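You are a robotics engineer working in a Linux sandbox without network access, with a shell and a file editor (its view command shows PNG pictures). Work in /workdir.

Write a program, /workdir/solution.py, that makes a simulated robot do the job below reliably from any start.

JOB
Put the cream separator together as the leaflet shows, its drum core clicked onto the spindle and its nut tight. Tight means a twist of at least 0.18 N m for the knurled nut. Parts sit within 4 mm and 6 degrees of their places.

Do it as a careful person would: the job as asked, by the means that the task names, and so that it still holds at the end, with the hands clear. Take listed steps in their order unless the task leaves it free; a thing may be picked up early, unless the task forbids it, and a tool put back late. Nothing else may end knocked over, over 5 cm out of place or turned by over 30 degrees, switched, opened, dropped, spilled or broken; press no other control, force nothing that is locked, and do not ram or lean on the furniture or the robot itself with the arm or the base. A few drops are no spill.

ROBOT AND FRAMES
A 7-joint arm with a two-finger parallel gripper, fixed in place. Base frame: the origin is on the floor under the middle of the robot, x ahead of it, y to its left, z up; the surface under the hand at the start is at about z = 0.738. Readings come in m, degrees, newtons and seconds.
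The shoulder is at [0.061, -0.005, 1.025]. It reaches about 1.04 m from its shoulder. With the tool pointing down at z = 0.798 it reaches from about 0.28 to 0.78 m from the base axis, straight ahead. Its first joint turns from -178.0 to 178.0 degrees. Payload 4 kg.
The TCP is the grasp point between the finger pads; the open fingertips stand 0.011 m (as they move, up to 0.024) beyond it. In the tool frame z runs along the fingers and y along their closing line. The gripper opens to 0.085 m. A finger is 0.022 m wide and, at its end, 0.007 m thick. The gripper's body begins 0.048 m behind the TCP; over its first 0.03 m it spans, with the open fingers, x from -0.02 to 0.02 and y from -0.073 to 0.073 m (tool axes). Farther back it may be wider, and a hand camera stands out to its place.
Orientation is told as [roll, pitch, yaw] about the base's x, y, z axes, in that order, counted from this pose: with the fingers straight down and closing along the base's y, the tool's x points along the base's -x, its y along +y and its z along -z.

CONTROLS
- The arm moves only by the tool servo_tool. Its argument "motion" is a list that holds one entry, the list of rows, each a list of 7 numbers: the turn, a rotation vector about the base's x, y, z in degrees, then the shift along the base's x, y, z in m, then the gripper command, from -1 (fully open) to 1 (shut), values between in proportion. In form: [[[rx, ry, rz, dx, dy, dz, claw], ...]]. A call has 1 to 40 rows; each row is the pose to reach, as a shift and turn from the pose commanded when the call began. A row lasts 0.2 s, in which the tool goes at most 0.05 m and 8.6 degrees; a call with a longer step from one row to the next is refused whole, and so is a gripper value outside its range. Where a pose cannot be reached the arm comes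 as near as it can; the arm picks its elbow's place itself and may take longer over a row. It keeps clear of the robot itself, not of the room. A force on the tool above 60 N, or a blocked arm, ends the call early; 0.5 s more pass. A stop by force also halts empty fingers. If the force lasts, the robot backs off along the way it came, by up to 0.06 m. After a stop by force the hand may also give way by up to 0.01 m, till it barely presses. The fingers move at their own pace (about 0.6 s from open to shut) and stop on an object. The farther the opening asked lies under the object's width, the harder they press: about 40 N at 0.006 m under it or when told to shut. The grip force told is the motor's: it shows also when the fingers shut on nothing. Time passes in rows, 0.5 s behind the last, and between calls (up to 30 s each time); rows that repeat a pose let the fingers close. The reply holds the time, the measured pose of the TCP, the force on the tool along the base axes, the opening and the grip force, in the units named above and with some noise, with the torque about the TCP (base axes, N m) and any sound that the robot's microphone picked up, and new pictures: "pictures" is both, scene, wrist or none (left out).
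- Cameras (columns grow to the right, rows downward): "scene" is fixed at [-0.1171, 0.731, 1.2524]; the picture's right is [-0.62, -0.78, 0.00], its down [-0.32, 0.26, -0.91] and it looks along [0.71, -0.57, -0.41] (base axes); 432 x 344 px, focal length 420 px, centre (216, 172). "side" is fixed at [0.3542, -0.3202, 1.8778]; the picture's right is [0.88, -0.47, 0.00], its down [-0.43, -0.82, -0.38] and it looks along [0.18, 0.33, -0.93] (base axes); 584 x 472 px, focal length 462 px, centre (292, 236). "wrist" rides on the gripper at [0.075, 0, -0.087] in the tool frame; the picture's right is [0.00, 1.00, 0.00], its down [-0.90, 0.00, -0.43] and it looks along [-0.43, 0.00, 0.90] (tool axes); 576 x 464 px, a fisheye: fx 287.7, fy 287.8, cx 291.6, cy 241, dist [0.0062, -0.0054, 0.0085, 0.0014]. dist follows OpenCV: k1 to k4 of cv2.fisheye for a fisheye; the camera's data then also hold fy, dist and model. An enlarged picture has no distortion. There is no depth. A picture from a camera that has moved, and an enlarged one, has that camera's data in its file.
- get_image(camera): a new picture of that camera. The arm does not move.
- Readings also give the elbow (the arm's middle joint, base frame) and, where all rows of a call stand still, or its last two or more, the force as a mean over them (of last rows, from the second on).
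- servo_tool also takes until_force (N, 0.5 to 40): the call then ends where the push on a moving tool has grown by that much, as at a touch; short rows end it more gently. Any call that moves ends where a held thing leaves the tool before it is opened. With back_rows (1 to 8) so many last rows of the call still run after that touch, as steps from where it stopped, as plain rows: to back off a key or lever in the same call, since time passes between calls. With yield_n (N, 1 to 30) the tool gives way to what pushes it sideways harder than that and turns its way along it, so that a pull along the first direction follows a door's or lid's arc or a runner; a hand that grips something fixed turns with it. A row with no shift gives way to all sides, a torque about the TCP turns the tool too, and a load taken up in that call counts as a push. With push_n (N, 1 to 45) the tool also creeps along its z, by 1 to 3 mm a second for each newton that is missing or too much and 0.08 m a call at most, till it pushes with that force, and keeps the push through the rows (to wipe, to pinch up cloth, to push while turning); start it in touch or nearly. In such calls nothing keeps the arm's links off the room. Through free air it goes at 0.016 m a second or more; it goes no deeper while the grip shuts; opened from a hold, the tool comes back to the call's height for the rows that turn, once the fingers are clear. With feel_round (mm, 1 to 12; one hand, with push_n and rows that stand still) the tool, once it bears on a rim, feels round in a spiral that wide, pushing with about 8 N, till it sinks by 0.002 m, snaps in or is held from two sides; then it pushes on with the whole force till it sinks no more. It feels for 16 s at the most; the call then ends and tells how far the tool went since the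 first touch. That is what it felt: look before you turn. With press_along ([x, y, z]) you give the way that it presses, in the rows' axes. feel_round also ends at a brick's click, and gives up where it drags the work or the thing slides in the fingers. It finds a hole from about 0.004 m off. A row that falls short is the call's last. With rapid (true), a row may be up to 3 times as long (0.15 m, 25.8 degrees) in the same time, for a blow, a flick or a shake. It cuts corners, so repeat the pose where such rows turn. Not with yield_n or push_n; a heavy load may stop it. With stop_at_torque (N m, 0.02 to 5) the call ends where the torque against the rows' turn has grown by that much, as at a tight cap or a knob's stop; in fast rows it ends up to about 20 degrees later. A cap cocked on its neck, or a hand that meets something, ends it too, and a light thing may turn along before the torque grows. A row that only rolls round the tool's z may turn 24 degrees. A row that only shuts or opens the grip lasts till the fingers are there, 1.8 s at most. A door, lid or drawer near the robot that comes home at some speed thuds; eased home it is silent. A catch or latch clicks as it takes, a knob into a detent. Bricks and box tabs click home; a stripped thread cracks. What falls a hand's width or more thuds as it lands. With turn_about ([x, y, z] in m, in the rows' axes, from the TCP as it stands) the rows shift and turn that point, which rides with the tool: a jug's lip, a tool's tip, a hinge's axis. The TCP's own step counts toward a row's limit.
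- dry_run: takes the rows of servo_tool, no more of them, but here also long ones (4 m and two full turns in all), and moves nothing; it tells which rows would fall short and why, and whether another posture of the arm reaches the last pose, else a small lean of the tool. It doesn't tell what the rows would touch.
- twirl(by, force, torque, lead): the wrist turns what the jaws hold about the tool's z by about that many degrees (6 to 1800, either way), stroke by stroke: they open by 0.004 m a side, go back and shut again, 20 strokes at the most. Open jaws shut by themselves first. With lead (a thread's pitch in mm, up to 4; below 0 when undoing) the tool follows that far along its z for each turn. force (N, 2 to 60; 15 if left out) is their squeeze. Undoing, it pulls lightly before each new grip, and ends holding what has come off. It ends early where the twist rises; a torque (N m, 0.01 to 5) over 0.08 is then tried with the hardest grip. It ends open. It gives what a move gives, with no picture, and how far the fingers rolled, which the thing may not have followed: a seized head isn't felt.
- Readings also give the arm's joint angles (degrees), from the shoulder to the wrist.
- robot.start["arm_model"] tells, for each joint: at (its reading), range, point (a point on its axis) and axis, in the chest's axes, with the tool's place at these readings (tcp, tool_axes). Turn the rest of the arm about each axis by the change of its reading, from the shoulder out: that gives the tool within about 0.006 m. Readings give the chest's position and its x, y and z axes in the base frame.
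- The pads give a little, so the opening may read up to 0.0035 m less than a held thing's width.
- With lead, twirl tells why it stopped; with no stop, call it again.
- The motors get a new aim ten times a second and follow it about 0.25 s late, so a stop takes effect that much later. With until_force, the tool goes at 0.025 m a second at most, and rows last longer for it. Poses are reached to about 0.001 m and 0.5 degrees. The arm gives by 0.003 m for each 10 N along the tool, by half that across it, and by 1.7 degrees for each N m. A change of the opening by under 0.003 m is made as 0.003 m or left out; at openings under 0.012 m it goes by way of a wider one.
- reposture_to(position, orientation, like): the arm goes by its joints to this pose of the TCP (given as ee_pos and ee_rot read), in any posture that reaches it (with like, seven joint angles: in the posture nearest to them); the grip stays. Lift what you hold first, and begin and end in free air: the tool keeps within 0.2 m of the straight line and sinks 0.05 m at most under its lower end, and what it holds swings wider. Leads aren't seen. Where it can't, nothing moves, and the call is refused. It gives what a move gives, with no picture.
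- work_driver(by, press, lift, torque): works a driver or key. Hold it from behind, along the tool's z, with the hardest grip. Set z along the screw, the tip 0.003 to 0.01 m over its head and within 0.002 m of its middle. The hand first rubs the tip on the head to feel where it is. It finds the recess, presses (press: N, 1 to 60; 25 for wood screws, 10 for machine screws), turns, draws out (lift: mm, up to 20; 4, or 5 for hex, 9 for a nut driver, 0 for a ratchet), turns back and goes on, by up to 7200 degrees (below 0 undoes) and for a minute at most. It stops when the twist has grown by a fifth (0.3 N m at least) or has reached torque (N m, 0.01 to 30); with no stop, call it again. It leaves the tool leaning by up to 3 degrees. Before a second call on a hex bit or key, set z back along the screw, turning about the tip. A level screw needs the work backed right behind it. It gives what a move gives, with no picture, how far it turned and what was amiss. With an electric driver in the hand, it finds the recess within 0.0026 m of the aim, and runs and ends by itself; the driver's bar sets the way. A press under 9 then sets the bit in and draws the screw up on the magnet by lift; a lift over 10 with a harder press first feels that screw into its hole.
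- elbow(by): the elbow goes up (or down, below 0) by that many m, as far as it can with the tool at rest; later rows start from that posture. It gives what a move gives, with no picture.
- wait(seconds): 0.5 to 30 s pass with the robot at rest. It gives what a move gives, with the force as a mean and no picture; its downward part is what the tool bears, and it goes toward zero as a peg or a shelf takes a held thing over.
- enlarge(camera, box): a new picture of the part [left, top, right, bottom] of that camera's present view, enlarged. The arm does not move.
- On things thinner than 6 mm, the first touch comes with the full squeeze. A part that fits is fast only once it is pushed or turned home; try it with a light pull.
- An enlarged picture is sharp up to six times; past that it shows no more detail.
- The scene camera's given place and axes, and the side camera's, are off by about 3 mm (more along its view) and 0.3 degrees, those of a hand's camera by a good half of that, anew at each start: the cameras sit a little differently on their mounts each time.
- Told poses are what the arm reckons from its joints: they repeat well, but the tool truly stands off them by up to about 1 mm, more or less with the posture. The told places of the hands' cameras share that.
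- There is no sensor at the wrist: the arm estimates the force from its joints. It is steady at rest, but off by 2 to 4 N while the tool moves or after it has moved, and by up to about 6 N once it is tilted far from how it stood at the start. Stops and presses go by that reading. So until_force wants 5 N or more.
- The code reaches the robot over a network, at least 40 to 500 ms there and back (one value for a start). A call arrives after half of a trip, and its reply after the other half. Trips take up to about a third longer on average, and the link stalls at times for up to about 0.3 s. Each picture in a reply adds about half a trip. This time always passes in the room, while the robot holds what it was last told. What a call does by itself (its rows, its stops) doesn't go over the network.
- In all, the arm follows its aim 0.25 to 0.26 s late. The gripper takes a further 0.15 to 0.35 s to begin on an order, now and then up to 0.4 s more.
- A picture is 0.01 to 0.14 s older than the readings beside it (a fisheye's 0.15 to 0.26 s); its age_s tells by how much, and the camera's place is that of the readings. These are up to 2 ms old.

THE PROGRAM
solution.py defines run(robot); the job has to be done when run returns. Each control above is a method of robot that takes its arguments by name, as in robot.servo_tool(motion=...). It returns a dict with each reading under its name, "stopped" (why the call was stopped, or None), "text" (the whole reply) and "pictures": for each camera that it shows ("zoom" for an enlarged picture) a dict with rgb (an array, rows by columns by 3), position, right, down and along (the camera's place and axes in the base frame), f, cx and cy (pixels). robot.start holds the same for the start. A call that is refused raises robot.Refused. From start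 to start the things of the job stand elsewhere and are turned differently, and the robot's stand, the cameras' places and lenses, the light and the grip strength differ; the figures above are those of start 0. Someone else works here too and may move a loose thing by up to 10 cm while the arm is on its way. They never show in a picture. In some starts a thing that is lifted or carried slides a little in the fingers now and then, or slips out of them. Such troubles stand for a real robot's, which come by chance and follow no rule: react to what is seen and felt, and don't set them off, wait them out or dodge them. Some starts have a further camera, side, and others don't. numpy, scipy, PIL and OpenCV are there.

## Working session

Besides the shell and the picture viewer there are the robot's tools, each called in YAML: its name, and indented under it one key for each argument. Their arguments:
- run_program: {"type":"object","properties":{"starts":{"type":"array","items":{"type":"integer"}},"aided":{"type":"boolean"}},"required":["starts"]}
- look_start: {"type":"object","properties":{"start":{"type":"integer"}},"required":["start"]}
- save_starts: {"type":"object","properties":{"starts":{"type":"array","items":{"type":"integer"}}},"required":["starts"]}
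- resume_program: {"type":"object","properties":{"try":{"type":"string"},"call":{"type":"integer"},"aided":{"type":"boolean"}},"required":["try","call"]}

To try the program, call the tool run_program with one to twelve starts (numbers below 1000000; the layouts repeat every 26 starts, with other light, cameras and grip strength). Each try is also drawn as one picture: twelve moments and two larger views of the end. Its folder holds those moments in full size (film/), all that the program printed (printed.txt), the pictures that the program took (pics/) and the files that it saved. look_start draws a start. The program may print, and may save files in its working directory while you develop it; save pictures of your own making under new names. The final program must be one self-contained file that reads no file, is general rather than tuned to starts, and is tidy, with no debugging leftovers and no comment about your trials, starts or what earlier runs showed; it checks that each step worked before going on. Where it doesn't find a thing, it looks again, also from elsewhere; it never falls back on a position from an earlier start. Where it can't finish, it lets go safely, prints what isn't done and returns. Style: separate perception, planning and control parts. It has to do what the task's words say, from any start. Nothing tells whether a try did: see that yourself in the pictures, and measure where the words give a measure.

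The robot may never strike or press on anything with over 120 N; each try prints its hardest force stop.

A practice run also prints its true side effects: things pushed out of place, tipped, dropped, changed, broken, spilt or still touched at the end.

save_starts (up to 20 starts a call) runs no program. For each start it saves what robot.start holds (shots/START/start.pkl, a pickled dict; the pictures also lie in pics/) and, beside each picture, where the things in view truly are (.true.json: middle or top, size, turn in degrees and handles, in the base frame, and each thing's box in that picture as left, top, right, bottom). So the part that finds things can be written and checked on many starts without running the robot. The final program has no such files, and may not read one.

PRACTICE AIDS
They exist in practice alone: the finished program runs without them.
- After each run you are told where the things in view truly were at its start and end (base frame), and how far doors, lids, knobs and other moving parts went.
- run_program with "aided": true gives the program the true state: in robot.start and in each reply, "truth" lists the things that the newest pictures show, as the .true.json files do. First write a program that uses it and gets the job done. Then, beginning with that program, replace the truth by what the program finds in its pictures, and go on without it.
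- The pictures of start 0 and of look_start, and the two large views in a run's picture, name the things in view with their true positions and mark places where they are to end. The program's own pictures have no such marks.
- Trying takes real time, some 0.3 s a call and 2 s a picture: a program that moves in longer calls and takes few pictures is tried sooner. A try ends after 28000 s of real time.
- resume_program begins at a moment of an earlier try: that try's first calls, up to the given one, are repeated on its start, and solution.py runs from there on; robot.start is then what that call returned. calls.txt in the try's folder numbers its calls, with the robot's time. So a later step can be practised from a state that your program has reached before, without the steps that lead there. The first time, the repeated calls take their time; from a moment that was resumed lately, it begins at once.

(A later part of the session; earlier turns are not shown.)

```bash
cd /workdir && wc -l src/*.py solution.py && cat build.sh && cat src/a_geometry.py src/b_shapes.py
```

```text
   325 src/a_geometry.py
    84 src/b_shapes.py
   219 src/c_perception.py
   423 src/d_search.py
   501 src/e_planning.py
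   144 src/g_control.py
   276 src/h_handling.py
   132 src/j_job.py
    51 src/z_debug.py
  2155 solution.py
  4310 total
#!/bin/bash
# usage: build.sh [extra files appended for practice]
cd /workdir; cat src/[a-y]_*.py "$@" > solution.py; python3 -m py_compile solution.py
"""Puts the cream separator together as its leaflet shows.

The file has five parts:
  models      poses, and the shapes of the parts and of the hand
  perception  finds those shapes in the pictures of the hand camera
  planning    chooses grasps and viewpoints that are in reach and touch nothing else
  control     moves the arm and the fingers
  job         the leaflet's steps, each checked before the next begins
Lengths are in metres and angles in degrees, but for the shape tables, which are in mm.
"""
import contextlib
import copy
import functools
import itertools
from collections import Counter
from dataclasses import dataclass, replace

import cv2
import numpy as np
from scipy.spatial.transform import Rotation

# ----------------------------------------------------------------------------------------------
# Models
# ----------------------------------------------------------------------------------------------

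MM = 0.001
X, Y, Z = np.eye(3)
SHOULDER = np.array([0.06, 0.0, 1.025])
TOLD_TABLE = 0.738


def turn(axis, degrees):
    return Rotation.from_rotvec(np.radians(degrees) * np.asarray(axis, float)).as_matrix()


def unit(vectors):
    return vectors / (np.linalg.norm(vectors, axis=-1, keepdims=True) + 1e-12)


def wrap(degrees, period=360.0):
    return (degrees + period / 2) % period - period / 2


def heading_of(vector):
    return float(np.degrees(np.arctan2(vector[1], vector[0])))


def angle_between(a, b):
    return float(np.degrees(np.arctan2(np.linalg.norm(np.cross(a, b)), np.dot(a, b))))


def swing(a, b):
    """The shortest rotation that takes direction a to direction b."""
    return turn(unit(np.cross(a, b)), angle_between(a, b))


def bearing(point):
    """The direction in which a point lies, seen from the shoulder."""
    return heading_of(point - SHOULDER)


def polar(radius, degrees, height):
    return np.append(SHOULDER[:2] + radius * turn(Z, degrees)[:2, 0], height)


def level_distance(a, b):
    return float(np.hypot(a[0] - b[0], a[1] - b[1]))


class Pose:
    """A place p and axes R."""

    def __init__(self, p=(0, 0, 0), R=None):
        self.p = np.array(p, float)
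        self.R = np.eye(3) if R is None else R

    def __call__(self, points):
        return np.asarray(points) @ self.R.T + self.p

    def __mul__(self, other):
        return Pose(self(other.p), self.R @ other.R)

    def local(self, points):
        return (np.asarray(points) - self.p) @ self.R

    def inverse(self):
        return Pose(-self.p @ self.R, self.R.T)

    def shifted(self, shift):
        return Pose(self.p + shift, self.R)

    def turned(self, rotation, about):
        return Pose(about + rotation @ (self.p - about), rotation @ self.R)

    def nudged(self, step, about):
        """Turned by the rotation vector step[3:] (radians) and shifted by step[:3]."""
        return self.turned(Rotation.from_rotvec(step[3:]).as_matrix(), about).shifted(step[:3])

    def step_to(self, other):
        return np.r_[other.p - self.p, Rotation.from_matrix(other.R @ self.R.T).as_rotvec()]

    @property
    def yaw(self):
        return heading_of(self.R[:, 0])

    @property
    def tilt(self):
        return angle_between(self.R[:, 2], Z)


def line_points(a, b, spacing=2 * MM):
    """Points along a straight edge, and the edge's direction at each."""
    count = max(2, int(np.linalg.norm(b - a) / spacing))
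    share = (np.arange(count)[:, None] + 0.5) / count
    return a + share * (b - a), np.tile(unit(b - a), (count, 1))


def spokes(count):
    """Level unit vectors, evenly spread."""
    angles = np.linspace(0, 2 * np.pi, int(count), endpoint=False)
    return np.column_stack([np.cos(angles), np.sin(angles), 0 * angles])


def signed_distance(mask):
    """Each cell's distance from the mask, in cells: below zero inside."""
    return (cv2.distanceTransform(1 - mask, cv2.DIST_L2, 5)
            - cv2.distanceTransform(mask, cv2.DIST_L2, 5) + mask)


class Lathe:
    """A solid of revolution. Its section is (radius, height) in mm, listed anticlockwise.

    Its sharp corners show as rims, but for the dull ones; marks are rims that are painted on.
    """

    CELL = 0.25 * MM
    MARGIN = 20 * MM

    def __init__(self, section, marks=(), dull=(), pose=None):
        self.section = np.array(section, float) * MM
        self.pose = pose or Pose()
        before = self.section - np.roll(self.section, 1, 0)
        after = np.roll(self.section, -1, 0) - self.section
        bend = unit(before)[:, 0] * unit(after)[:, 1] - unit(before)[:, 1] * unit(after)[:, 0]
        sharp = [corner for corner, sine in zip(section, bend)
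                 if sine > 0.5 and corner[0] > 0 and corner not in dull]
        self.rims = np.array([*sharp, *marks]) * MM
        self.corner = self.section.max(0) + self.MARGIN
        cells = np.rint((self.section + [0, self.MARGIN]) / self.CELL).astype(np.int32)
        columns, rows = cells.max(0) + round(self.MARGIN / self.CELL) + 2
        filled = cv2.fillPoly(np.zeros((rows, columns), np.uint8), [cells], 1)
        self.distances = signed_distance(filled) * self.CELL

    def distance(self, points):
        """Distance from the surface, below zero inside."""
        local = self.pose.local(points)
        radius, height = np.hypot(local[..., 0], local[..., 1]), local[..., 2]
        r, h = np.minimum(radius, self.corner[0]), np.clip(height, -self.MARGIN, self.corner[1])
        rows, columns = np.rint((h + self.MARGIN) / self.CELL), np.rint(r / self.CELL)
        near = self.distances[rows.astype(int), columns.astype(int)]
        return near + np.hypot(radius - r, height - h)

    def edges(self, eye):
        """Points and directions of the rims, and of the flanks as seen from the eye."""
        eye = self.pose.local(eye)
        pieces = []
        for radius, height in self.rims:
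            out = spokes(30 + 1.3 * radius / MM)
            pieces.append((radius * out + height * Z, np.cross(Z, out)))
        for (r0, z0), (r1, z1) in zip(self.section, self.section[1:]):
            if z1 - z0 < 6 * MM:
                continue
            cosine = (r0 + (r1 - r0) * (eye[2] - z0) / (z1 - z0)) / (np.hypot(*eye[:2]) + 1e-9)
            for side in (-1, 1) if abs(cosine) < 0.9 else ():
                out = turn(Z, heading_of(eye) + side * np.degrees(np.arccos(cosine)))[:, 0]
                pieces.append(line_points(r0 * out + z0 * Z, r1 * out + z1 * Z))
        points, directions = (np.vstack(column) for column in zip(*pieces))
        return self.pose(points), directions @ self.pose.R.T

    def skin(self, spacing):
        rings = [ring for a, b in zip(self.section, np.roll(self.section, -1, 0))
                 for ring in np.linspace(a, b, int(np.linalg.norm(b - a) / spacing) + 2)[1:]]
        return self.pose(np.vstack([radius * spokes(6 + 6 * radius / spacing) + height * Z
                                    for radius, height in rings]))


class Block:
    """A box between two corners, padded all round so that its edges are rounded; in mm."""

    def __init__(self, low, high, padding=0.0):
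        self.low, self.high = np.minimum(low, high) * MM, np.maximum(low, high) * MM
        self.corners = np.array(list(itertools.product(*zip(self.low, self.high))))
        self.padding = padding * MM

    def distance(self, points):
        beyond = np.maximum(self.low - points, points - self.high)
        return (np.linalg.norm(np.maximum(beyond, 0), axis=-1) + np.minimum(beyond.max(-1), 0)
                - self.padding)

    def edges(self, eye):
        """The edges of the outline: those between a face that the eye sees and one it doesn't."""
        pieces = []
        for a, b in itertools.combinations(self.corners, 2):
            seen = np.where(a == self.low, eye < self.low, eye > self.high)
            if np.sum(a != b) == 1 and np.sum(seen[a == b]) == 1:
                out = unit(np.cross(b - a, eye - a))
                out *= self.padding * np.sign(out @ (2 * a - self.low - self.high))
                pieces.append(line_points(a + out, b + out, MM))
        return tuple(np.vstack(column) for column in zip(*pieces))

    def skin(self, spacing):
        axes = [np.linspace(a, b, int((b - a) / spacing) + 2)
                for a, b in zip(self.low - self.padding, self.high + self.padding)]
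        points = np.array(list(itertools.product(*axes)))
        return points[self.distance(points) > -1e-6]


class Wire:
    """Straight edges, each from one point to another in mm, with no body."""

    def __init__(self, lines):
        pieces = [line_points(np.array(a) * MM, np.array(b) * MM, MM) for a, b in lines]
        self.points, self.directions = (np.vstack(column) for column in zip(*pieces))

    def distance(self, points):
        return np.ones(points.shape[:-1])

    def edges(self, eye):
        return self.points, self.directions

    def skin(self, spacing):
        return self.points


@dataclass(eq=False)
class Shape:
    """A kind of part, with its origin in the middle of its foot."""

    name: str
    solids: list
    signature: tuple = None  # height and radii, in mm, of the rims by which it is spotted
    colour: str = None
    period: float = None     # the turn after which it looks the same; None for a round part

    def __post_init__(self):
        self.points = np.vstack([solid.skin(10 * MM) for solid in self.solids])
        self.height = self.points[:, 2].max()
        self.size = np.linalg.norm(self.points - self.height / 2 * Z, axis=1).max()

    def fine_points(self):
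        return np.vstack([solid.skin(2.5 * MM) for solid in self.solids])

    @property
    def radius(self):
        return self.solids[0].section[:, 0].max()

    def distance(self, points):
        return np.min([solid.distance(points) for solid in self.solids], axis=0)


@dataclass(eq=False)
class Thing:
    """A part at a pose, and how well the pictures bear that out (0 to 1)."""

    shape: Shape
    pose: Pose
    match: float = 0.0

    @property
    def middle(self):
        return self.pose(self.shape.height / 2 * Z)

    @property
    def crown(self):
        return self.pose(self.shape.height * Z)

    @property
    def points(self):
        return self.pose(self.shape.points)

    @property
    def top(self):
        return self.points[:, 2].max()

    @property
    def upright(self):
        return self.pose.tilt < 15

    def shifted(self, shift):
        return Thing(self.shape, self.pose.shifted(shift))

    def turned(self, rotation):
        return Thing(self.shape, self.pose.turned(rotation, self.middle))

    def spun(self, degrees):
        return Thing(self.shape, self.pose * Pose(R=turn(Z, degrees)))

    def distance(self, points):
        return self.shape.distance(self.pose.local(points))

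    def hides(self, points, eye):
        """For each point, whether this thing stands between it and the eye."""
        size = self.shape.size
        ways = unit(eye - points)
        nearest = np.sum((self.middle - points) * ways, axis=1)
        close = np.linalg.norm(points + nearest[:, None] * ways - self.middle, axis=1) < size
        close &= nearest > -size
        steps = np.maximum(nearest[close, None] - size, MM) + np.arange(0, 2 * size, 1.5 * MM)
        hidden = np.zeros(len(points), bool)
        samples = points[close, None] + steps[..., None] * ways[close, None]
        hidden[close] = self.distance(samples).min(1) < -0.3 * MM
        return hidden

    def outline(self, eye, others=()):
        """The edge points that show from the eye, with their directions."""
        pieces = [solid.edges(self.pose.local(eye)) for solid in self.shape.solids]
        points, directions = (np.vstack(column) for column in zip(*pieces))
        points, directions = self.pose(points), directions @ self.pose.R.T
        for thing in (self, *others):
            shown = ~thing.hides(points, eye)
            points, directions = points[shown], directions[shown]
        return points, directions


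SPOUT_WALL = [(61.6, 6), (61.6, 0), (62, 0), (62, 6), (65.9, 6), (65.8, 32.2), (63.4, 32.2),
              (63.4, 8)]
SPOUT_TUBE = Lathe([(0, -1), (7.8, 0), (7.8, 64.4), (0, 64.4)], dull=[(7.8, 0)],
                   pose=Pose([65 * MM, 0, 18.4 * MM], turn(Y, 95.6)))

HOUSING = Shape("motor housing", [Lathe(
    [(0, 0), (71, 0), (74.7, 9.5), (71.7, 56.5), (66, 65.5), (65.9, 95), (63, 94.7), (63, 65.5),
     (11.6, 65.5), (11.6, 77), (4.5, 77), (4.5, 91.5), (2, 96.5), (0, 96.5)],
    dull=[(71, 0), (2, 96.5)])], (95, [62.5, 66]))
CORE = Shape("drum core", [Lathe(
    [(0, 0), (41, 0), (41, 7.7), (15, 7.7), (15, 26.7), (9.6, 26.7), (9.5, 90.6), (7.5, 93),
     (0, 93)], marks=[(34.5, 8), (36.4, 8), (15.1, 7.8)])], (8, [35.5]))
DISC = Shape("cone disc", [Lathe(
    [(26, 0), (33.6, 0), (17.8, 19.8), (14.9, 19.8), (14.9, 29.7), (10.6, 29.7), (10.6, 18.8)],
    marks=[(15, 19.9)], dull=[(26, 0)])], (30, [10.5, 15]))
HOOD = Shape("drum hood", [Lathe(
    [(37, 0), (40, 0), (40, 29.9), (18.9, 58.9), (16, 58.9), (16, 68.9), (10.6, 68.9), (10.6, 57),
     (37, 28)], dull=[(37, 0)])], (69, [10.5, 16]))
NUT = Shape("knurled nut", [Lathe([(10.2, 0), (17, 0), (17, 11.7), (10.2, 11.7)])],
            (12, [10, 17]), "yellow")
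MILK_SPOUT = Shape("milk spout", [Lathe(
    SPOUT_WALL + [(46.4, 8), (46.4, 20.2), (44, 20.2), (44, 6)], dull=[(61.6, 0), (44, 6)]),
    SPOUT_TUBE], (32, [63, 66]), "blue", 360)
CREAM_SPOUT = Shape("cream spout", [Lathe(
    SPOUT_WALL + [(47, 8), (35, 24.2), (32.3, 24.2), (44, 6)], dull=[(61.6, 0), (44, 6)]),
    SPOUT_TUBE], (32, [63, 66]), "yellow", 360)
SPOUTS = (MILK_SPOUT, CREAM_SPOUT)
CHAMBER = Shape("float chamber", [Lathe(
    [(0, 0), (62.4, 0), (62.4, 6), (65.4, 6.6), (37.9, 38.6), (37.8, 72), (35.2, 72), (35.2, 37),
     (0, 37)], marks=[(38, 38.7)], dull=[(62.4, 0)])], (72, [35, 38]))
FLOAT = Shape("orange float", [Lathe(
    [(0, 0), (27.5, 0), (29, 1.7), (29, 11.8), (7, 11.8), (7, 25.8), (0, 25.8)], dull=[(27.5, 0)])],
    (12, [29]), "red")
HOPPER = Shape("milk hopper", [Lathe(
    [(8.4, 0), (34, 0), (34, 6), (42, 6), (73.3, 30.5), (84.8, 78.2), (82.3, 78.2), (71, 31.8),
     (41.4, 9.3), (13.4, 9.3), (13.4, 24.2), (10, 24.2), (8.3, 21.6)],
    dull=[(82.3, 78.2), (10, 24.2)])], (78, [85]))
STOPPER = Shape("red stopper", [Lathe(
    [(0, 0), (7.4, 0), (7.6, 20), (12.5, 20), (12.5, 23), (4.5, 23), (4.5, 80), (0, 80)],
    dull=[(4.5, 80)]), Block((-13, -3, 81), (13, 3, 95), 3)], None, "red", 180)
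STAND = Shape("wooden stand", [Lathe(
    [(0, 0), (24, 0), (24, 20), (9.5, 20), (9.5, 4), (0, 4)])], (20, [9.5, 24]))

# The leaflet: each part, its foot's height in mm over the housing's, its turn from the label.
LEAFLET = [(CORE, 78, 0), (DISC, 87.3, 0), (DISC, 99.3, 0), (DISC, 111.3, 0), (HOOD, 86, 0),
           (NUT, 155, 0), (MILK_SPOUT, 89, -90), (CREAM_SPOUT, 115, 90), (CHAMBER, 141, 0),
           (FLOAT, 178, 0), (HOPPER, 207, 0), (STOPPER, 211, 90)]
# How far over its seat a part rests until it is pressed or screwed home.
UNFASTENED = {CORE: 2 * MM, NUT: 5 * MM, STOPPER: 14.5 * MM}
# The parts that only rest on their seats, and the part that covers each.
COVERS = {MILK_SPOUT: CREAM_SPOUT, CREAM_SPOUT: CHAMBER, CHAMBER: HOPPER, FLOAT: HOPPER,
          HOPPER: None}

FULL_OPENING = 0.085
CAMERA = Pose([0.0748, 0, -0.0878], turn(Y, -25.5) @ turn(Z, 90))


def fingertip(opening):
    """How far the fingertips stand beyond the TCP: the fingers swing forward as they shut."""
    return float(np.sqrt(0.0575 ** 2 - (opening / 2 - 0.0055) ** 2) - 0.033)


def finger_blocks(opening):
    """Pads, knuckles and links of both fingers, in the tool frame."""
    pad, tip, share = opening / 2 / MM, fingertip(opening) / MM, opening / FULL_OPENING
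    crank = (62.3 - 7 * (1 - share) ** 2, -63.6 - 23.7 * share)
    spans = [(11, pad, pad + 8, tip - 38, tip), (14, pad + 1, pad + 20, tip - 50, tip - 35),
             (14, 30, crank[0], -94, crank[1])]
    for half, start, end in ((14, (pad + 25.7, tip - 51), crank),
                             (20, (pad + 7.7, tip - 46), (13.2, -77.5))):
        spans += [(half, y - 6, y + 6, z - 6, z + 6) for y, z in np.linspace(start, end, 5)]
    return [Block((-half, side * inner, back), (half, side * outer, front))
            for half, inner, outer, back, front in spans for side in (-1, 1)]


PALM = Block((-38, -43, -140), (38, 43, -64))
WRIST_BLOCKS = [Block((38, -26, -125), (100, 26, -75)), Block((-46, -46, -310), (46, 46, -140)),
                Block((46, -48, -185), (85, 48, -140))]
PAD_EDGES = [((11, 49.2, -24), (11, 49.2, 5)), ((-11.1, 42.7, -20), (-11.1, 42.7, 5)),
             ((9.2, 43.5, 10), (9.2, 48.5, 10)), ((11, 43.5, -26.7), (11, 48.5, -26.7)),
             ((-6, 42.7, 11), (6, 42.7, 11))]
OPEN_PADS = Shape("open pads", [Wire(np.array(PAD_EDGES) * [1, side, 1]) for side in (-1, 1)])
```

```bash
cd /workdir && cat src/c_perception.py
```

```text
# ----------------------------------------------------------------------------------------------
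# Perception
# ----------------------------------------------------------------------------------------------

ANY_WAY = np.eye(6)
SHIFTS, TURNS = ANY_WAY[:3], ANY_WAY[3:]
LEVEL, YAW = SHIFTS[:2], TURNS[2]


def colour_share(rgb, colour):
    """How much each colour value is of the named hue, from 0 to 1, whatever its brightness."""
    red, green, blue = np.moveaxis(rgb / (rgb.max(-1, keepdims=True) + 8.0), -1, 0)
    if colour == "blue":
        amount = np.minimum(blue - red - 0.15, 2 * (blue - green) + 0.2)
    elif colour == "yellow":
        amount = np.minimum(np.minimum(red, green) - blue - 0.2, red - blue - 0.35)
    else:
        amount = red - np.maximum(green, blue) - 0.35
    return np.clip(amount / 0.2, 0, 1).astype(np.float32)


class Lens:
    """Maps points in a camera's own frame to pixels."""

    def __init__(self, picture):
        self.focal = np.array([picture["f"], picture.get("fy", picture["f"])])
        self.centre = np.array([picture["cx"], picture["cy"]]) - 0.5
        self.fisheye = picture["dist"] if picture.get("model") == "fisheye" else None
        self.size = np.array(picture["rgb"].shape[1::-1])

    def __call__(self, points):
        across, depth = points[..., :2], points[..., 2:]
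        if self.fisheye is None:
            return self.centre + self.focal * across / np.maximum(depth, 5 * MM)
        off_axis = np.hypot(across[..., :1], across[..., 1:]) + 1e-9
        angle = np.arctan2(off_axis, depth)
        bent = angle * np.polyval([*self.fisheye[::-1], 1], angle ** 2)
        return self.centre + self.focal * across * bent / off_axis


class View:
    """One picture of the hand camera. mount is the camera's true pose in its told frame."""

    def __init__(self, picture, opening, mount):
        left, _, right = np.linalg.svd(
            np.column_stack([picture["right"], picture["down"], picture["along"]]))
        self.told = Pose(picture["position"], left @ right)
        self.camera = self.told * mount
        self.lens = Lens(picture)
        self.rgb = picture["rgb"].astype(np.float32)
        self.tones = np.sqrt(self.rgb * 110 / np.percentile(self.rgb, 60).clip(50, 200) + 10)
        self.clear = self._clear_of_hand(opening, CAMERA * mount)
        self._fields = {}

    def _clear_of_hand(self, opening, camera):
        clear = np.ones(self.rgb.shape[:2], np.uint8)
        if self.lens.fisheye is not None:
            clear = cv2.circle(0 * clear, self.lens.centre.astype(int).tolist(),
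                               int(1.08 * self.lens.focal[0]), 1, -1)
        for block in (*finger_blocks(opening), PALM):
            grown = Block(block.low / MM - 1, block.high / MM + 1)
            pixels = self.lens(camera.local(grown.corners)).astype(np.int32)
            cv2.fillConvexPoly(clear, cv2.convexHull(pixels), 0)
        return clear

    def project(self, points):
        return self.lens(self.camera.local(points))

    def pixel_size(self, point):
        """What one pixel spans at that point."""
        across = self.camera.R[:, 0] * MM
        return MM / np.linalg.norm(self.project(point + across) - self.project(point))

    @staticmethod
    def sample(image, pixels):
        shape = pixels.shape[:-1] + image.shape[2:]
        if not pixels.size:
            return np.zeros(shape, image.dtype)
        grid = np.asarray(pixels, np.float32).reshape(len(pixels), -1, 2)
        return cv2.remap(image, grid, None, cv2.INTER_LINEAR).reshape(shape)

    def shows(self, points):
        return self.sample(self.clear, self.project(points)) > 0

    def field(self, blur):
        blur = round(2 * blur) / 2
        if blur not in self._fields:
            self._fields[blur] = edge_field(self.tones, blur) * self.clear[..., None]
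        return self._fields[blur]


def edge_field(tones, blur, faint=0.5):
    """Cosine and sine of twice the gradient's angle, near zero where the gradient is faint."""
    smooth = cv2.GaussianBlur(tones, (0, 0), blur)
    gx, gy = (cv2.Sobel(smooth, -1, *order, scale=blur * 0.3) for order in ((1, 0), (0, 1)))
    xx, yy, xy = (np.einsum("ijk,ijk->ij", a, b) for a, b in ((gx, gx), (gy, gy), (gx, gy)))
    return np.dstack([xx - yy, 2 * xy]) / (xx + yy + faint ** 2)[..., None]


def motion_rates(view, points, about):
    """How the points' pixels move with a small shift and turn: an array of (point, 2, 6)."""
    pixels = view.project(points)
    by_shift = np.stack([view.project(points + 1e-5 * axis) - pixels for axis in (X, Y, Z)], -1)
    by_shift /= 1e-5
    return np.concatenate([by_shift, np.cross((points - about)[:, None], by_shift)], -1)


class Trace:
    """A thing's outline laid over one view, and the edges that the picture has near it."""

    def __init__(self, thing, view, others=()):
        points, directions = thing.outline(view.camera.p, others)
        shown = view.shows(points)
        self.view = view
        self.points = thing.pose.local(points[shown])
        self.directions = directions[shown] @ thing.pose.R
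        self.pixel = view.pixel_size(thing.middle)
        self.lay(thing)

    def lay(self, thing):
        points = thing.pose(self.points)
        self.pixels = self.view.project(points)
        self.rates = motion_rates(self.view, points, thing.middle)
        along = unit(np.einsum("nij,nj->ni", self.rates[..., :3], self.directions @ thing.pose.R.T))
        self.normals = along[:, ::-1] * [1, -1]
        self.slopes = np.einsum("ni,nij->nj", self.normals, self.rates) * self.pixel

    def votes(self, steps, spacing):
        """For each trial step, how well the picture's edges line up with the moved outline."""
        some = slice(None, None, 1 + len(self.points) // 250)
        pixels = self.pixels[some] + np.einsum("nij,sj->sni", self.rates[some], steps)
        found = View.sample(self.view.field(max(1.0, 0.4 * spacing / self.pixel)), pixels)
        nx, ny = self.normals[some].T
        agreement = found[..., 0] * (nx * nx - ny * ny) + found[..., 1] * 2 * nx * ny
        return agreement.mean(1) * len(self.points)

    def gaps(self, span):
        """For each outline point, the way along its normal to an edge: infinite if none is near."""
        reach = int(np.ceil(span / self.pixel)) + 2
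        offsets = np.arange(-reach - 3, reach + 4)
        pixels = self.pixels[:, None] + offsets[:, None] * self.normals[:, None]
        aside = 1.5 * self.normals[:, None, ::-1] * [1, -1]
        left, mid, right = (View.sample(self.view.tones, pixels + k * aside) for k in (-1, 0, 1))
        line = (left + mid + right) / 3
        across = np.linalg.norm(line[:, 4:] + line[:, 3:-1] - line[:, 1:-3] - line[:, :-4], axis=-1)
        along = 2 * np.linalg.norm(right - left, axis=-1)[:, 3:-3]
        before, strength, after = across[:, :-2], across[:, 1:-1], across[:, 2:]
        peak = (strength >= before) & (strength > after) & (strength > np.maximum(0.7, 1.5 * along))
        places = offsets[3:-3] + 0.5 * (after - before) / (2 * strength - before - after + 1e-6)
        places = np.where(peak, places * self.pixel, np.inf)
        worth = np.sqrt(strength) * np.exp(-(places / max(span, 2 * self.pixel)) ** 2 * 2)
        return places[np.arange(len(places)), worth.argmax(1)]

    def equations(self, span):
        """Weighted linear equations for the step that brings the outline onto the edges."""
        gaps = self.gaps(span)
        near = np.isfinite(gaps)
        weights = 1 / (1 + (gaps[near] / max(0.4 * span, 0.7 * self.pixel)) ** 2)
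        weights /= max(self.pixel, 0.2 * MM)
        return self.slopes[near] * weights[:, None], gaps[near] * weights

    def hits(self):
        limit = max(0.4 * MM, 0.8 * self.pixel)
        return np.abs(self.gaps(limit)) < limit


def lay_over(thing, views, others=()):
    traces = [Trace(thing, view, others) for view in views]
    return [trace for trace in traces if len(trace.points) > 20]


def settle(thing, traces, freedoms):
    """Moves the thing, in the ways that it is free to move, until its outline lies on the edges."""
    freedoms = np.array(freedoms)
    for span in (1.2 * MM, 1.2 * MM, 0.8 * MM, 0.8 * MM, 0.5 * MM, 0.5 * MM):
        for trace in traces:
            trace.lay(thing)
        slopes, gaps = (np.concatenate(column)
                        for column in zip(*(trace.equations(span) for trace in traces)))
        slopes = slopes @ freedoms.T
        damping = freedoms @ np.diag([1 / MM] * 3 + [1 / 0.03] * 3) ** 2 @ freedoms.T
        step = np.linalg.solve(slopes.T @ slopes + damping, slopes.T @ gaps) @ freedoms
        thing = Thing(thing.shape, thing.pose.nudged(step, thing.middle))
    for trace in traces:
        trace.lay(thing)
    thing.match = float(np.concatenate([trace.hits() for trace in traces]).mean())
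    return thing


def fit(guess, views, freedoms, search=(), others=(), finest=MM):
    """The pose near a guess that matches the views best.

    search lists the motions, each as long as it may be, that are combed through first.
    """
    traces = lay_over(guess, views, others)
    if not traces:
        return Thing(guess.shape, guess.pose)
    if not len(search):
        return settle(guess, traces, freedoms)
    search = np.array(search)
    travel = np.max([np.percentile(np.abs(trace.slopes @ search.T), 90, axis=0)
                     for trace in traces], axis=0)
    spacing = finest
    while np.prod(2 * np.ceil(travel / spacing) + 1) > 10000:
        spacing *= 1.2
    halves = np.ceil(travel / spacing).astype(int).clip(1)
    cells = np.array(list(itertools.product(*(range(-half, half + 1) for half in halves))))
    search = search / halves[:, None]
    votes = sum(trace.votes(cells @ search, spacing) for trace in traces)
    fits = []
    for _ in range(3):
        cell = cells[votes.argmax()]
        start = Thing(guess.shape, guess.pose.nudged(cell @ search, guess.middle))
        fits.append(fit(start, views, freedoms, search, others, spacing / 2) if spacing > 1.5 * MM
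                    else settle(start, traces, freedoms))
        votes[np.abs(cells - cell).max(1) < 2] = -np.inf
    return fit(max(fits, key=lambda thing: thing.match), views, freedoms, others=others)
```

```bash
cd /workdir && cat src/d_search.py
```

```text
class Chart:
    """Wide views merged into maps of the work area as seen from above."""

    CELL = 1.5 * MM
    ORIGIN = np.array([-0.3, -0.8])
    SIZE = (1200, 960)

    def __init__(self, views):
        self.views = views
        self._rims = {}

    @classmethod
    def cells(cls, points):
        return (np.asarray(points)[..., :2] - cls.ORIGIN) / cls.CELL

    @classmethod
    def read(cls, image, points):
        """A map's values under the points."""
        cells = np.clip(np.rint(cls.cells(points))[..., ::-1], 0, np.array(cls.SIZE) - 1)
        return image[tuple(np.moveaxis(cells.astype(int), -1, 0))]

    @classmethod
    def disc(cls, radius):
        return cv2.getStructuringElement(cv2.MORPH_ELLIPSE, (2 * round(radius / cls.CELL) + 1,) * 2)

    def layers(self, height):
        """Each view redrawn onto the level at that height: its window, pixels and weights."""
        for view in self.views:
            middle = (self.cells(view.camera.p) // 8).astype(int)[::-1]
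            low, high = (np.clip(8 * (middle + half), 0, self.SIZE) for half in (-40, 40))
            rows, columns = np.mgrid[low[0]:high[0]:8, low[1]:high[1]:8] + 3.5
            points = np.dstack([columns * self.CELL + self.ORIGIN[0],
                                rows * self.CELL + self.ORIGIN[1], 0 * rows + height])
            steepness = unit(view.camera.p - points)[..., 2:] ** 4
            coarse = np.dstack([view.project(points), steepness]).astype(np.float32)
            fine = cv2.resize(coarse, None, fx=8, fy=8)
            weights = fine[..., 2] * View.sample(view.clear, fine[..., :2])
            yield view, np.s_[low[0]:high[0], low[1]:high[1]], fine[..., :2], weights

    def merged(self, height, measure, depth):
        total, weight = np.zeros((*self.SIZE, depth), np.float32), np.zeros(self.SIZE, np.float32)
        for view, window, pixels, weights in self.layers(height):
            total[window] += np.atleast_3d(measure(view, pixels)) * weights[..., None]
            weight[window] += weights
        return total / (weight[..., None] + 0.3)

    def colour(self, height, colour):
        return self.merged(
            height, lambda view, at: View.sample(colour_share(view.rgb, colour), at), 1)[..., 0]

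    @classmethod
    def ring(cls, radii):
        """A filter that takes the mean along circles of these radii, and each cell's angle."""
        half = int(max(radii) / cls.CELL) + 3
        rows, columns = np.mgrid[-half:half + 1, -half:half + 1]
        ring = sum(np.exp(-(np.hypot(rows, columns) - radius / cls.CELL) ** 2) / radius
                   for radius in radii)
        return ring / ring.sum(), np.arctan2(rows, columns)

    def circles(self, height, radii):
        """How well circles of these radii round each cell lie on edges."""
        if height not in self._rims:
            self._rims[height] = self.merged(
                height, lambda view, at: edge_field(View.sample(view.tones, at), 0.6, 1.0), 2)
        ring, angle = self.ring(radii)
        return sum(cv2.filter2D(self._rims[height][..., k], -1, ring * wave(2 * angle))
                   for k, wave in enumerate((np.cos, np.sin)))

    def red_circles(self, height, radii):
        """How well circles of these radii round each cell lie on thin red lines."""
        redness = self.merged(
            height, lambda view, at: View.sample(view.tones, at) @ [1, -1, 0], 1)[..., 0]
        lines = cv2.GaussianBlur(redness, (0, 0), 0.8) - cv2.GaussianBlur(redness, (0, 0), 2.5)
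        lines, aside = np.tanh(lines / 0.1), 5.5 * MM
        inner, on, outer = (cv2.filter2D(lines, -1, self.ring(radii + step)[0])
                            for step in (-aside, 0, aside))
        return np.minimum(on, -2 * np.maximum(inner, outer)).clip(0, 0.6)

    def bare(self, table):
        """Where the table top itself shows: there two views share its grain."""
        grains = []
        for view, window, pixels, weights in self.layers(table):
            grey = np.log(View.sample(view.tones, pixels).sum(-1) + 1)
            grain = cv2.GaussianBlur(grey, (0, 0), 0.8)
            grain -= cv2.medianBlur(cv2.medianBlur(grain, 5), 5)
            grains.append(np.zeros(self.SIZE, np.float32))
            grains[-1][window] = np.tanh(grain / 0.008) * (weights > 0.1)
        bare = np.zeros(self.SIZE, np.uint8)
        for a, b in itertools.combinations(grains, 2):
            bare |= cv2.blur(a * b, (15, 15)) > 0.31
        return bare

    @classmethod
    def table_top(cls, bare, things):
        """Where the table is bare, or covered by one of the things."""
        top = bare.copy()
        for thing in things:
            cv2.fillConvexPoly(top, cv2.convexHull(cls.cells(thing.points).astype(np.int32)), 1)
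        _, labels, stats, _ = cv2.connectedComponentsWithStats(cv2.dilate(top, cls.disc(3 * MM)))
        top[stats[labels, cv2.CC_STAT_AREA] * cls.CELL ** 2 < 0.01] = 0
        for operation in (cv2.MORPH_CLOSE, cv2.MORPH_OPEN):
            top = cv2.morphologyEx(top, operation, cls.disc(15 * MM))
        return top

    @classmethod
    def beyond(cls, top):
        """What isn't table top and lies past the table's near edge: anything may stand there."""
        fan = dict(center=tuple(cls.cells(SHOULDER)), maxRadius=900)
        rays = cv2.warpPolar(top, (900, 2000), flags=cv2.WARP_FILL_OUTLIERS, **fan)
        past = cv2.warpPolar(np.maximum.accumulate(rays, axis=1), cls.SIZE[::-1],
                             flags=cv2.WARP_FILL_OUTLIERS | cv2.WARP_INVERSE_MAP, **fan)
        return cv2.morphologyEx(past & ~top, cv2.MORPH_OPEN, cls.disc(15 * MM))

    @classmethod
    def peaks(cls, scores, count, apart=0.015):
        """The best places of a map, and their scores."""
        scores = scores.copy()
        for _ in range(count):
            _, score, _, cell = cv2.minMaxLoc(scores)
            yield cls.ORIGIN + np.array(cell) * cls.CELL, score
            cv2.circle(scores, cell, round(apart / cls.CELL), -1, -1)


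def best_views(views, point, count=3):
    showing = [view for view in views if view.shows(point[None])[0]]
    return sorted(showing, key=lambda view: np.linalg.norm(view.camera.p - point))[:count]


def colour_at(views, points, colour):
    """The share of that colour at the points, as a mean over the views that show each."""
    shown = np.array([view.shows(points) for view in views])
    shares = [colour_share(View.sample(view.rgb, view.project(points)), colour) for view in views]
    return np.sum(shares * shown, axis=0) / np.maximum(shown.sum(0), 1)


def swept(pose, probes):
    """The probes, turned about the pose's axis degree by degree."""
    return np.array([pose(probes @ turn(Z, angle).T) for angle in range(360)])


def patch_middle(values, width):
    """The angle at which a patch of that many degrees stands out most from what lies beside it."""
    apart = np.abs(wrap(np.arange(360)[:, None] - np.arange(360))) - width / 2
    contrast = -np.sign(apart) * np.clip(1 - np.abs(apart) / 12, 0, 1) @ values / 12
    return np.argmax(contrast), contrast.max()


def face_housing(view, housing):
    """Turns the housing's x axis to the middle of its dark label."""
    probes = np.array([(74.1, 0, 21), (73.5, 0, 32.5), (72.6, 0, 46.5)]) * MM
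    points = swept(housing.pose, probes)
    facing = unit(points - housing.pose.p)[..., :2] @ unit((view.camera.p - housing.pose.p)[:2])
    darkness = -np.log(View.sample(view.rgb, view.project(points))[..., 0] + 10)
    darkness -= np.percentile(darkness[facing > 0.3], 15)
    angle, contrast = patch_middle((darkness * (facing > 0.3)).mean(1), 80)
    return Thing(HOUSING, housing.pose * Pose(R=turn(Z, angle)), contrast)


def tube_angle(views, spout):
    """How far a spout's tube is turned from its x axis, or None if the tube doesn't show."""
    points = swept(spout.pose, SPOUT_TUBE.pose(np.arange(15, 60, 5)[:, None] * MM * Z))
    shares = colour_at(views, points, spout.shape.colour)
    beside = np.maximum(np.roll(shares, 13, axis=0), np.roll(shares, -13, axis=0))
    angle, contrast = patch_middle((shares * (1 - 0.7 * beside)).mean(1), 10)
    return angle if contrast > 0.15 else None


def colouring(thing, views):
    """How much of a thing shows its own colour; 1 for things that have none."""
    if thing.shape.colour is None or not views:
        return 1.0
    around = (thing.shape.points[::3, None] + 1.2 * MM * np.vstack([np.eye(3), -np.eye(3)])[None]
              - MM * Z).reshape(-1, 3)
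    inside = around[thing.shape.distance(around) < -0.4 * MM]
    return float(colour_at(views, thing.pose(inside), thing.shape.colour).mean())


def on_table(thing, table):
    """The same thing, raised or lowered until it rests on the table."""
    return thing.shifted((table - thing.points[:, 2].min()) * Z)


def best_of(things):
    return max(things, key=lambda thing: thing.match, default=None)


def borne_out(thing, views):
    """Whether close views show the thing: by its edges, and by its colour if it has one."""
    return thing.match > (0.45 if thing.shape.colour else 0.57) and colouring(thing, views) > 0.3


def swivel(thing, axis, through):
    """A thing's turn about an axis through a point, as a motion."""
    return np.r_[np.cross(axis, thing.middle - through), axis]


def fit_spin(thing, views, freedoms, others=()):
    """Finds how far a thing that isn't round is spun about its own axis."""
    spin = swivel(thing, thing.pose.R[:, 2], thing.middle)
    if thing.shape is STOPPER:
        return best_of(fit(thing.spun(angle), views, [*freedoms, spin], [spin * 0.2], others)
                       for angle in range(-80, 100, 20))
    angle = tube_angle(views, thing) if thing.shape in SPOUTS else None
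    if angle is None:
        return thing
    return fit(thing.spun(angle), views, [*freedoms, spin], [spin * 0.04], others)


def fit_on_table(guess, views, reach, others=()):
    """Fits a thing that rests on the table: it can only shift and turn on it."""
    search = list(LEVEL * reach)
    if guess.shape is not STOPPER:
        return fit_spin(fit(guess, views, LEVEL, search, others), views, LEVEL, others)
    yaws = range(0, 180, 30) if guess.upright else [0]
    return best_of(fit(guess.turned(turn(Z, yaw)), views, [*LEVEL, YAW], [*search, YAW * 0.25],
                       others) for yaw in yaws)


def spot_housing(views, table):
    """Finds the motor housing; its foot tells the table's height."""
    chart, (height, radii), fits = Chart(views), HOUSING.signature, []
    for level in table + np.arange(-12, 13, 6) * MM:
        for place, _ in chart.peaks(chart.circles(level + height * MM, np.array(radii) * MM), 2):
            guess = Thing(HOUSING, Pose([*place, level]))
            showing = best_views(views, guess.middle)
            if len(showing) > 1:
                fits.append(fit(guess, showing, SHIFTS, SHIFTS * 4 * MM, finest=1.5 * MM))
    return best_of(fits)


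def stopper_guesses(chart, table):
    """Red patches at the height of a standing stopper's handle, and of a lying one's."""
    handle = 88 * MM * Z
    for attitude, yaws in ((np.eye(3), range(0, 180, 20)), (turn(X, 93), range(0, 360, 10))):
        level = on_table(Thing(STOPPER, Pose(R=attitude)), table).pose(handle)[2]
        red = chart.colour(level, "red")
        patches = cv2.GaussianBlur(red, (0, 0), 3.5) - cv2.GaussianBlur(red, (0, 0), 12)
        for place, score in chart.peaks(patches, 8):
            middle = np.append(place, level)
            views = best_views(chart.views, middle)
            things = [Thing(STOPPER, Pose(middle, turn(Z, yaw) @ attitude) * Pose(-handle))
                      for yaw in yaws]
            if score > 0.12:
                yield max(things, key=lambda thing: colouring(thing, views)), min(score, 0.3)


def guesses(shape, chart, table):
    if shape is STOPPER:
        yield from stopper_guesses(chart, table)
        return
    height, radii = shape.signature
    circles = chart.red_circles if shape is CORE else chart.circles
    for place, score in chart.peaks(circles(table + height * MM, np.array(radii) * MM), 8):
        if score > 0.1:
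            yield Thing(shape, Pose([*place, table])), score


def overlaps(thing, others):
    return any(level_distance(thing.middle, other.middle) < 0.7 * other.shape.radius
               or np.mean(other.distance(thing.points) < -2 * MM) > 0.05 for other in others)


def spot(shape, chart, table, known):
    """The things of that shape on the table apart from the known ones, the likeliest first."""
    found = []
    for guess, score in guesses(shape, chart, table):
        views = best_views(chart.views, guess.middle)
        if views and not overlaps(guess, known):
            thing = fit_on_table(guess, views, 3 * MM, known)
            thing.match = (thing.match + score) / 2 * min(1.0, 2 * colouring(thing, views))
            found.append(thing)
    return sorted(found, key=lambda thing: -thing.match)


def is_among(thing, others):
    return any(other.shape is thing.shape and np.linalg.norm(other.middle - thing.middle) < 6 * MM
               for other in others)


def take_stock(chart, table, shapes, fixed, phantoms):
    """Finds as many of the shapes on the table as it can. The plainest to see go first, so that
    their rims aren't taken for those of the others."""
    found = []
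    for shape in (HOPPER, MILK_SPOUT, CREAM_SPOUT, CHAMBER, FLOAT, HOOD, STAND, DISC, NUT, CORE,
                  STOPPER):
        for thing in spot(shape, chart, table, fixed + found) if shape in shapes else ():
            missing = shapes.count(shape) - [other.shape for other in found].count(shape)
            if missing and thing.match > 0.28:
                found += [] if overlaps(thing, found) or is_among(thing, phantoms) else [thing]
    return found


def stencils(shape, screen, eye, cell):
    """A shape in each attitude, and a filter for its outline on a screen that faces the eye."""
    distance = np.linalg.norm(eye - screen.p)
    tilts = range(0, 91 if shape is NUT else 181, 10)
    for tilt, spin in itertools.product(tilts, (0, 60, 120) if shape is STOPPER else (0,)):
        thing = Thing(shape, screen * Pose(-shape.height / 2 * Z)).spun(spin)
        thing = thing.turned(turn(screen.R[:, 0], tilt))
        points, directions = thing.outline(eye)
        points, plane = screen.local(points), [1, 1j, 0]
        places = points @ plane * distance / (distance - points[:, 2]) / cell
        doubled = -np.exp(2j * np.angle(directions @ screen.R @ plane)) / len(points)
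        half = int(np.abs(places).max()) + 2
        for angle in range(0, 360, 8):
            rotor, kernel = np.exp(1j * np.radians(angle)), np.zeros((2 * half + 1,) * 2, complex)
            cells = np.rint(places * rotor) + half * (1 + 1j)
            np.add.at(kernel, (cells.imag.astype(int), cells.real.astype(int)), doubled * rotor ** 2)
            yield thing.turned(turn(screen.R[:, 2], angle)), (kernel.real, kernel.imag)


def spot_fallen(shape, view, place, others):
    """The likeliest thing of that shape, in any attitude, within a few cm of a place."""
    middle, eye, cell = place + 0.5 * shape.size * Z, view.camera.p, shape.size / 28
    screen = Pose(middle, swing(Z, eye - middle))
    steps = np.arange(-0.045 - shape.size, 0.045 + shape.size, cell)
    shifts = np.dstack(np.meshgrid(steps, steps)) @ screen.R[:, :2].T
    pixels, unclaimed = view.project(middle + shifts), view.clear.copy()
    for trace in itertools.chain(*(lay_over(other, [view]) for other in others)):
        for pixel in trace.pixels[trace.hits()].astype(int).tolist():
            cv2.circle(unclaimed, pixel, int(2.5 * MM / trace.pixel), 0, -1)
    tones = cv2.GaussianBlur(view.tones, (0, 0), 0.35 * cell / view.pixel_size(middle))
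    field = edge_field(View.sample(tones, pixels), 0.7, 1.0)
    field *= View.sample(unclaimed, pixels)[..., None]
    found = []
    for thing, kernels in stencils(shape, screen, eye, cell):
        scores = sum(cv2.filter2D(field[..., k], -1, kernel, borderType=cv2.BORDER_CONSTANT)
                     for k, kernel in enumerate(kernels))
        _, score, _, (column, row) = cv2.minMaxLoc(scores)
        found.append(Thing(shape, thing.pose.shifted(shifts[row, column]), score))
    fits = []
    while found and len(fits) < 6:
        guess = best_of(found)
        found = [other for other in found if np.linalg.norm(other.middle - guess.middle) > 0.012
                 or angle_between(other.pose.R[:, 2], guess.pose.R[:, 2]) > 22]
        leans = [swivel(guess, axis, guess.middle) for axis in guess.pose.R.T[:2]]
        search = [*screen.R.T @ SHIFTS * [[cell], [cell], [0.025]], *np.multiply(leans, 0.12)]
        fits.append(fit(guess, [view], [*SHIFTS, *leans], search))
        fits[-1].match *= min(1.0, 2 * colouring(fits[-1], [view]))
    return fit_spin(best_of(fits), [view], SHIFTS)


def fit_again(guess, view, others):
    """Fits a resting thing once more in a close view: it keeps its tilt."""
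    freedoms, search = list(SHIFTS if guess.shape.radius > 0.05 else LEVEL), list(LEVEL * 5 * MM)
    if guess.upright:
        return fit_spin(fit(guess, [view], freedoms, search, others), [view], freedoms, others)
    return fit(guess, [view], [*freedoms, YAW], [*search, YAW * 0.08], others)


def fit_in_hand(guess, hand, view):
    """Fits a held thing. Between the pads it can slide two ways and pivot; it rolls but little."""
    pinch, closing, axis = hand(0.016 * Z), hand.R[:, 1], guess.pose.R[:, 2]
    pivot, roll = (swivel(guess, about, pinch) for about in (closing, unit(np.cross(closing, axis))))
    along_x, along_y, along_z = hand.R.T @ SHIFTS
    freedoms = [along_x, along_z, pivot, roll] + ([] if guess.shape is STOPPER else [along_y])
    search = np.array([along_x * 4 * MM, along_z * 4 * MM, pivot * 0.06])
    thing = fit(guess, [view], freedoms, [*search, roll * 0.03], finest=0.9 * MM)
    thing = fit_spin(thing, [view], freedoms)
    if thing.match < 0.75:
        wider = fit(guess, [view], freedoms, search * [[3], [4], [7]])
        wider = fit(wider, [view], freedoms, [*search / 2, roll * 0.05], finest=0.9 * MM)
        thing = best_of([thing, fit_spin(wider, [view], freedoms)])
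    return thing


def fit_freely(guess, views, others):
    """Fits a thing that may be shifted and tilted a little, and spun any way."""
    leans = np.array([swivel(guess, axis, guess.middle) for axis in guess.pose.R.T[:2]])
    freedoms = [*SHIFTS, *leans]
    search = [*LEVEL * 5 * MM, SHIFTS[2] * (5 * MM + UNFASTENED.get(guess.shape, 0) / 2)]
    thing = fit_spin(fit(guess, views, freedoms, search, others), views, freedoms, others)
    if thing.match < 0.7:
        tilted = fit(guess, views, freedoms, [*search, *leans * 0.1], others)
        thing = best_of([thing, fit_spin(tilted, views, freedoms, others)])
    return thing


def stem_offset(view, seat):
    """How far the float lies off its seat. Seen down through the hopper's outlet, the top of its
    stem is a lighter disc in the dark."""
    steps = np.arange(-7, 7.1, 0.35) * MM
    shifts = np.array([(x, y, 0) for x in steps for y in steps])
    red = cv2.GaussianBlur(view.rgb[..., 0], (0, 0), 2)
    inner, outer = (View.sample(red, view.project(seat.crown + shifts[:, None] + r * spokes(72)))
                    for r in (6.4 * MM, 7.6 * MM))
    drops = np.clip((inner - outer) / (0.15 * outer + 1), 0, 1) * (inner < 0.6 * np.median(red))
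    scores = drops.mean(1)
    return shifts[scores.argmax()] * (scores.max() > 0.25)


def calibrate(housing, views, pad_view):
    """How the camera sits on its mount, and where the housing stands.

    views show the housing, which is fixed, from several sides; pad_view shows the open fingers.
    """
    rows = [np.hstack([np.diag([1 / 0.002] * 3 + [1 / 0.003] * 3), np.zeros((6, 3))])]
    values = [np.zeros(6)]

    def note(view, seen, known=None):
        point = view.camera.local(seen)
        sight = view.told.R @ unit(point)
        weight = (np.eye(3) - 0.6 * np.outer(sight, sight)) / (0.3 * MM)
        by_turn = view.told.R @ np.cross(np.eye(3), point).T
        rows.append(weight @ np.hstack([view.told.R, by_turn, -np.eye(3) * (known is None)]))
        values.append(weight @ ((0 if known is None else known) - view.told(point)))

    hand = pad_view.told * CAMERA.inverse()
    pad_view.clear[:] = 1
    search = pad_view.told.R.T @ SHIFTS * np.array([[5], [5], [10]]) * MM
    pads = fit(Thing(OPEN_PADS, hand), [pad_view], SHIFTS, search, finest=0.6 * MM)
    if pads.match > 0.7:
        note(pad_view, pads.pose.p, hand.p)
    rim = HOUSING.signature[0] * MM * Z
    sightings = [fit(housing, [view], SHIFTS, SHIFTS * 7 * MM) for view in views]
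    seen = [(view, thing) for view, thing in zip(views, sightings) if thing.match > 0.35]
    for view, thing in seen:
        note(view, thing.pose(rim))
    solution = np.linalg.lstsq(np.vstack(rows), np.concatenate(values), rcond=None)[0]
    mount = Pose().nudged(solution[:6], np.zeros(3))
    return mount, Thing(HOUSING, Pose(solution[6:] - rim), len(seen) / len(views))
```

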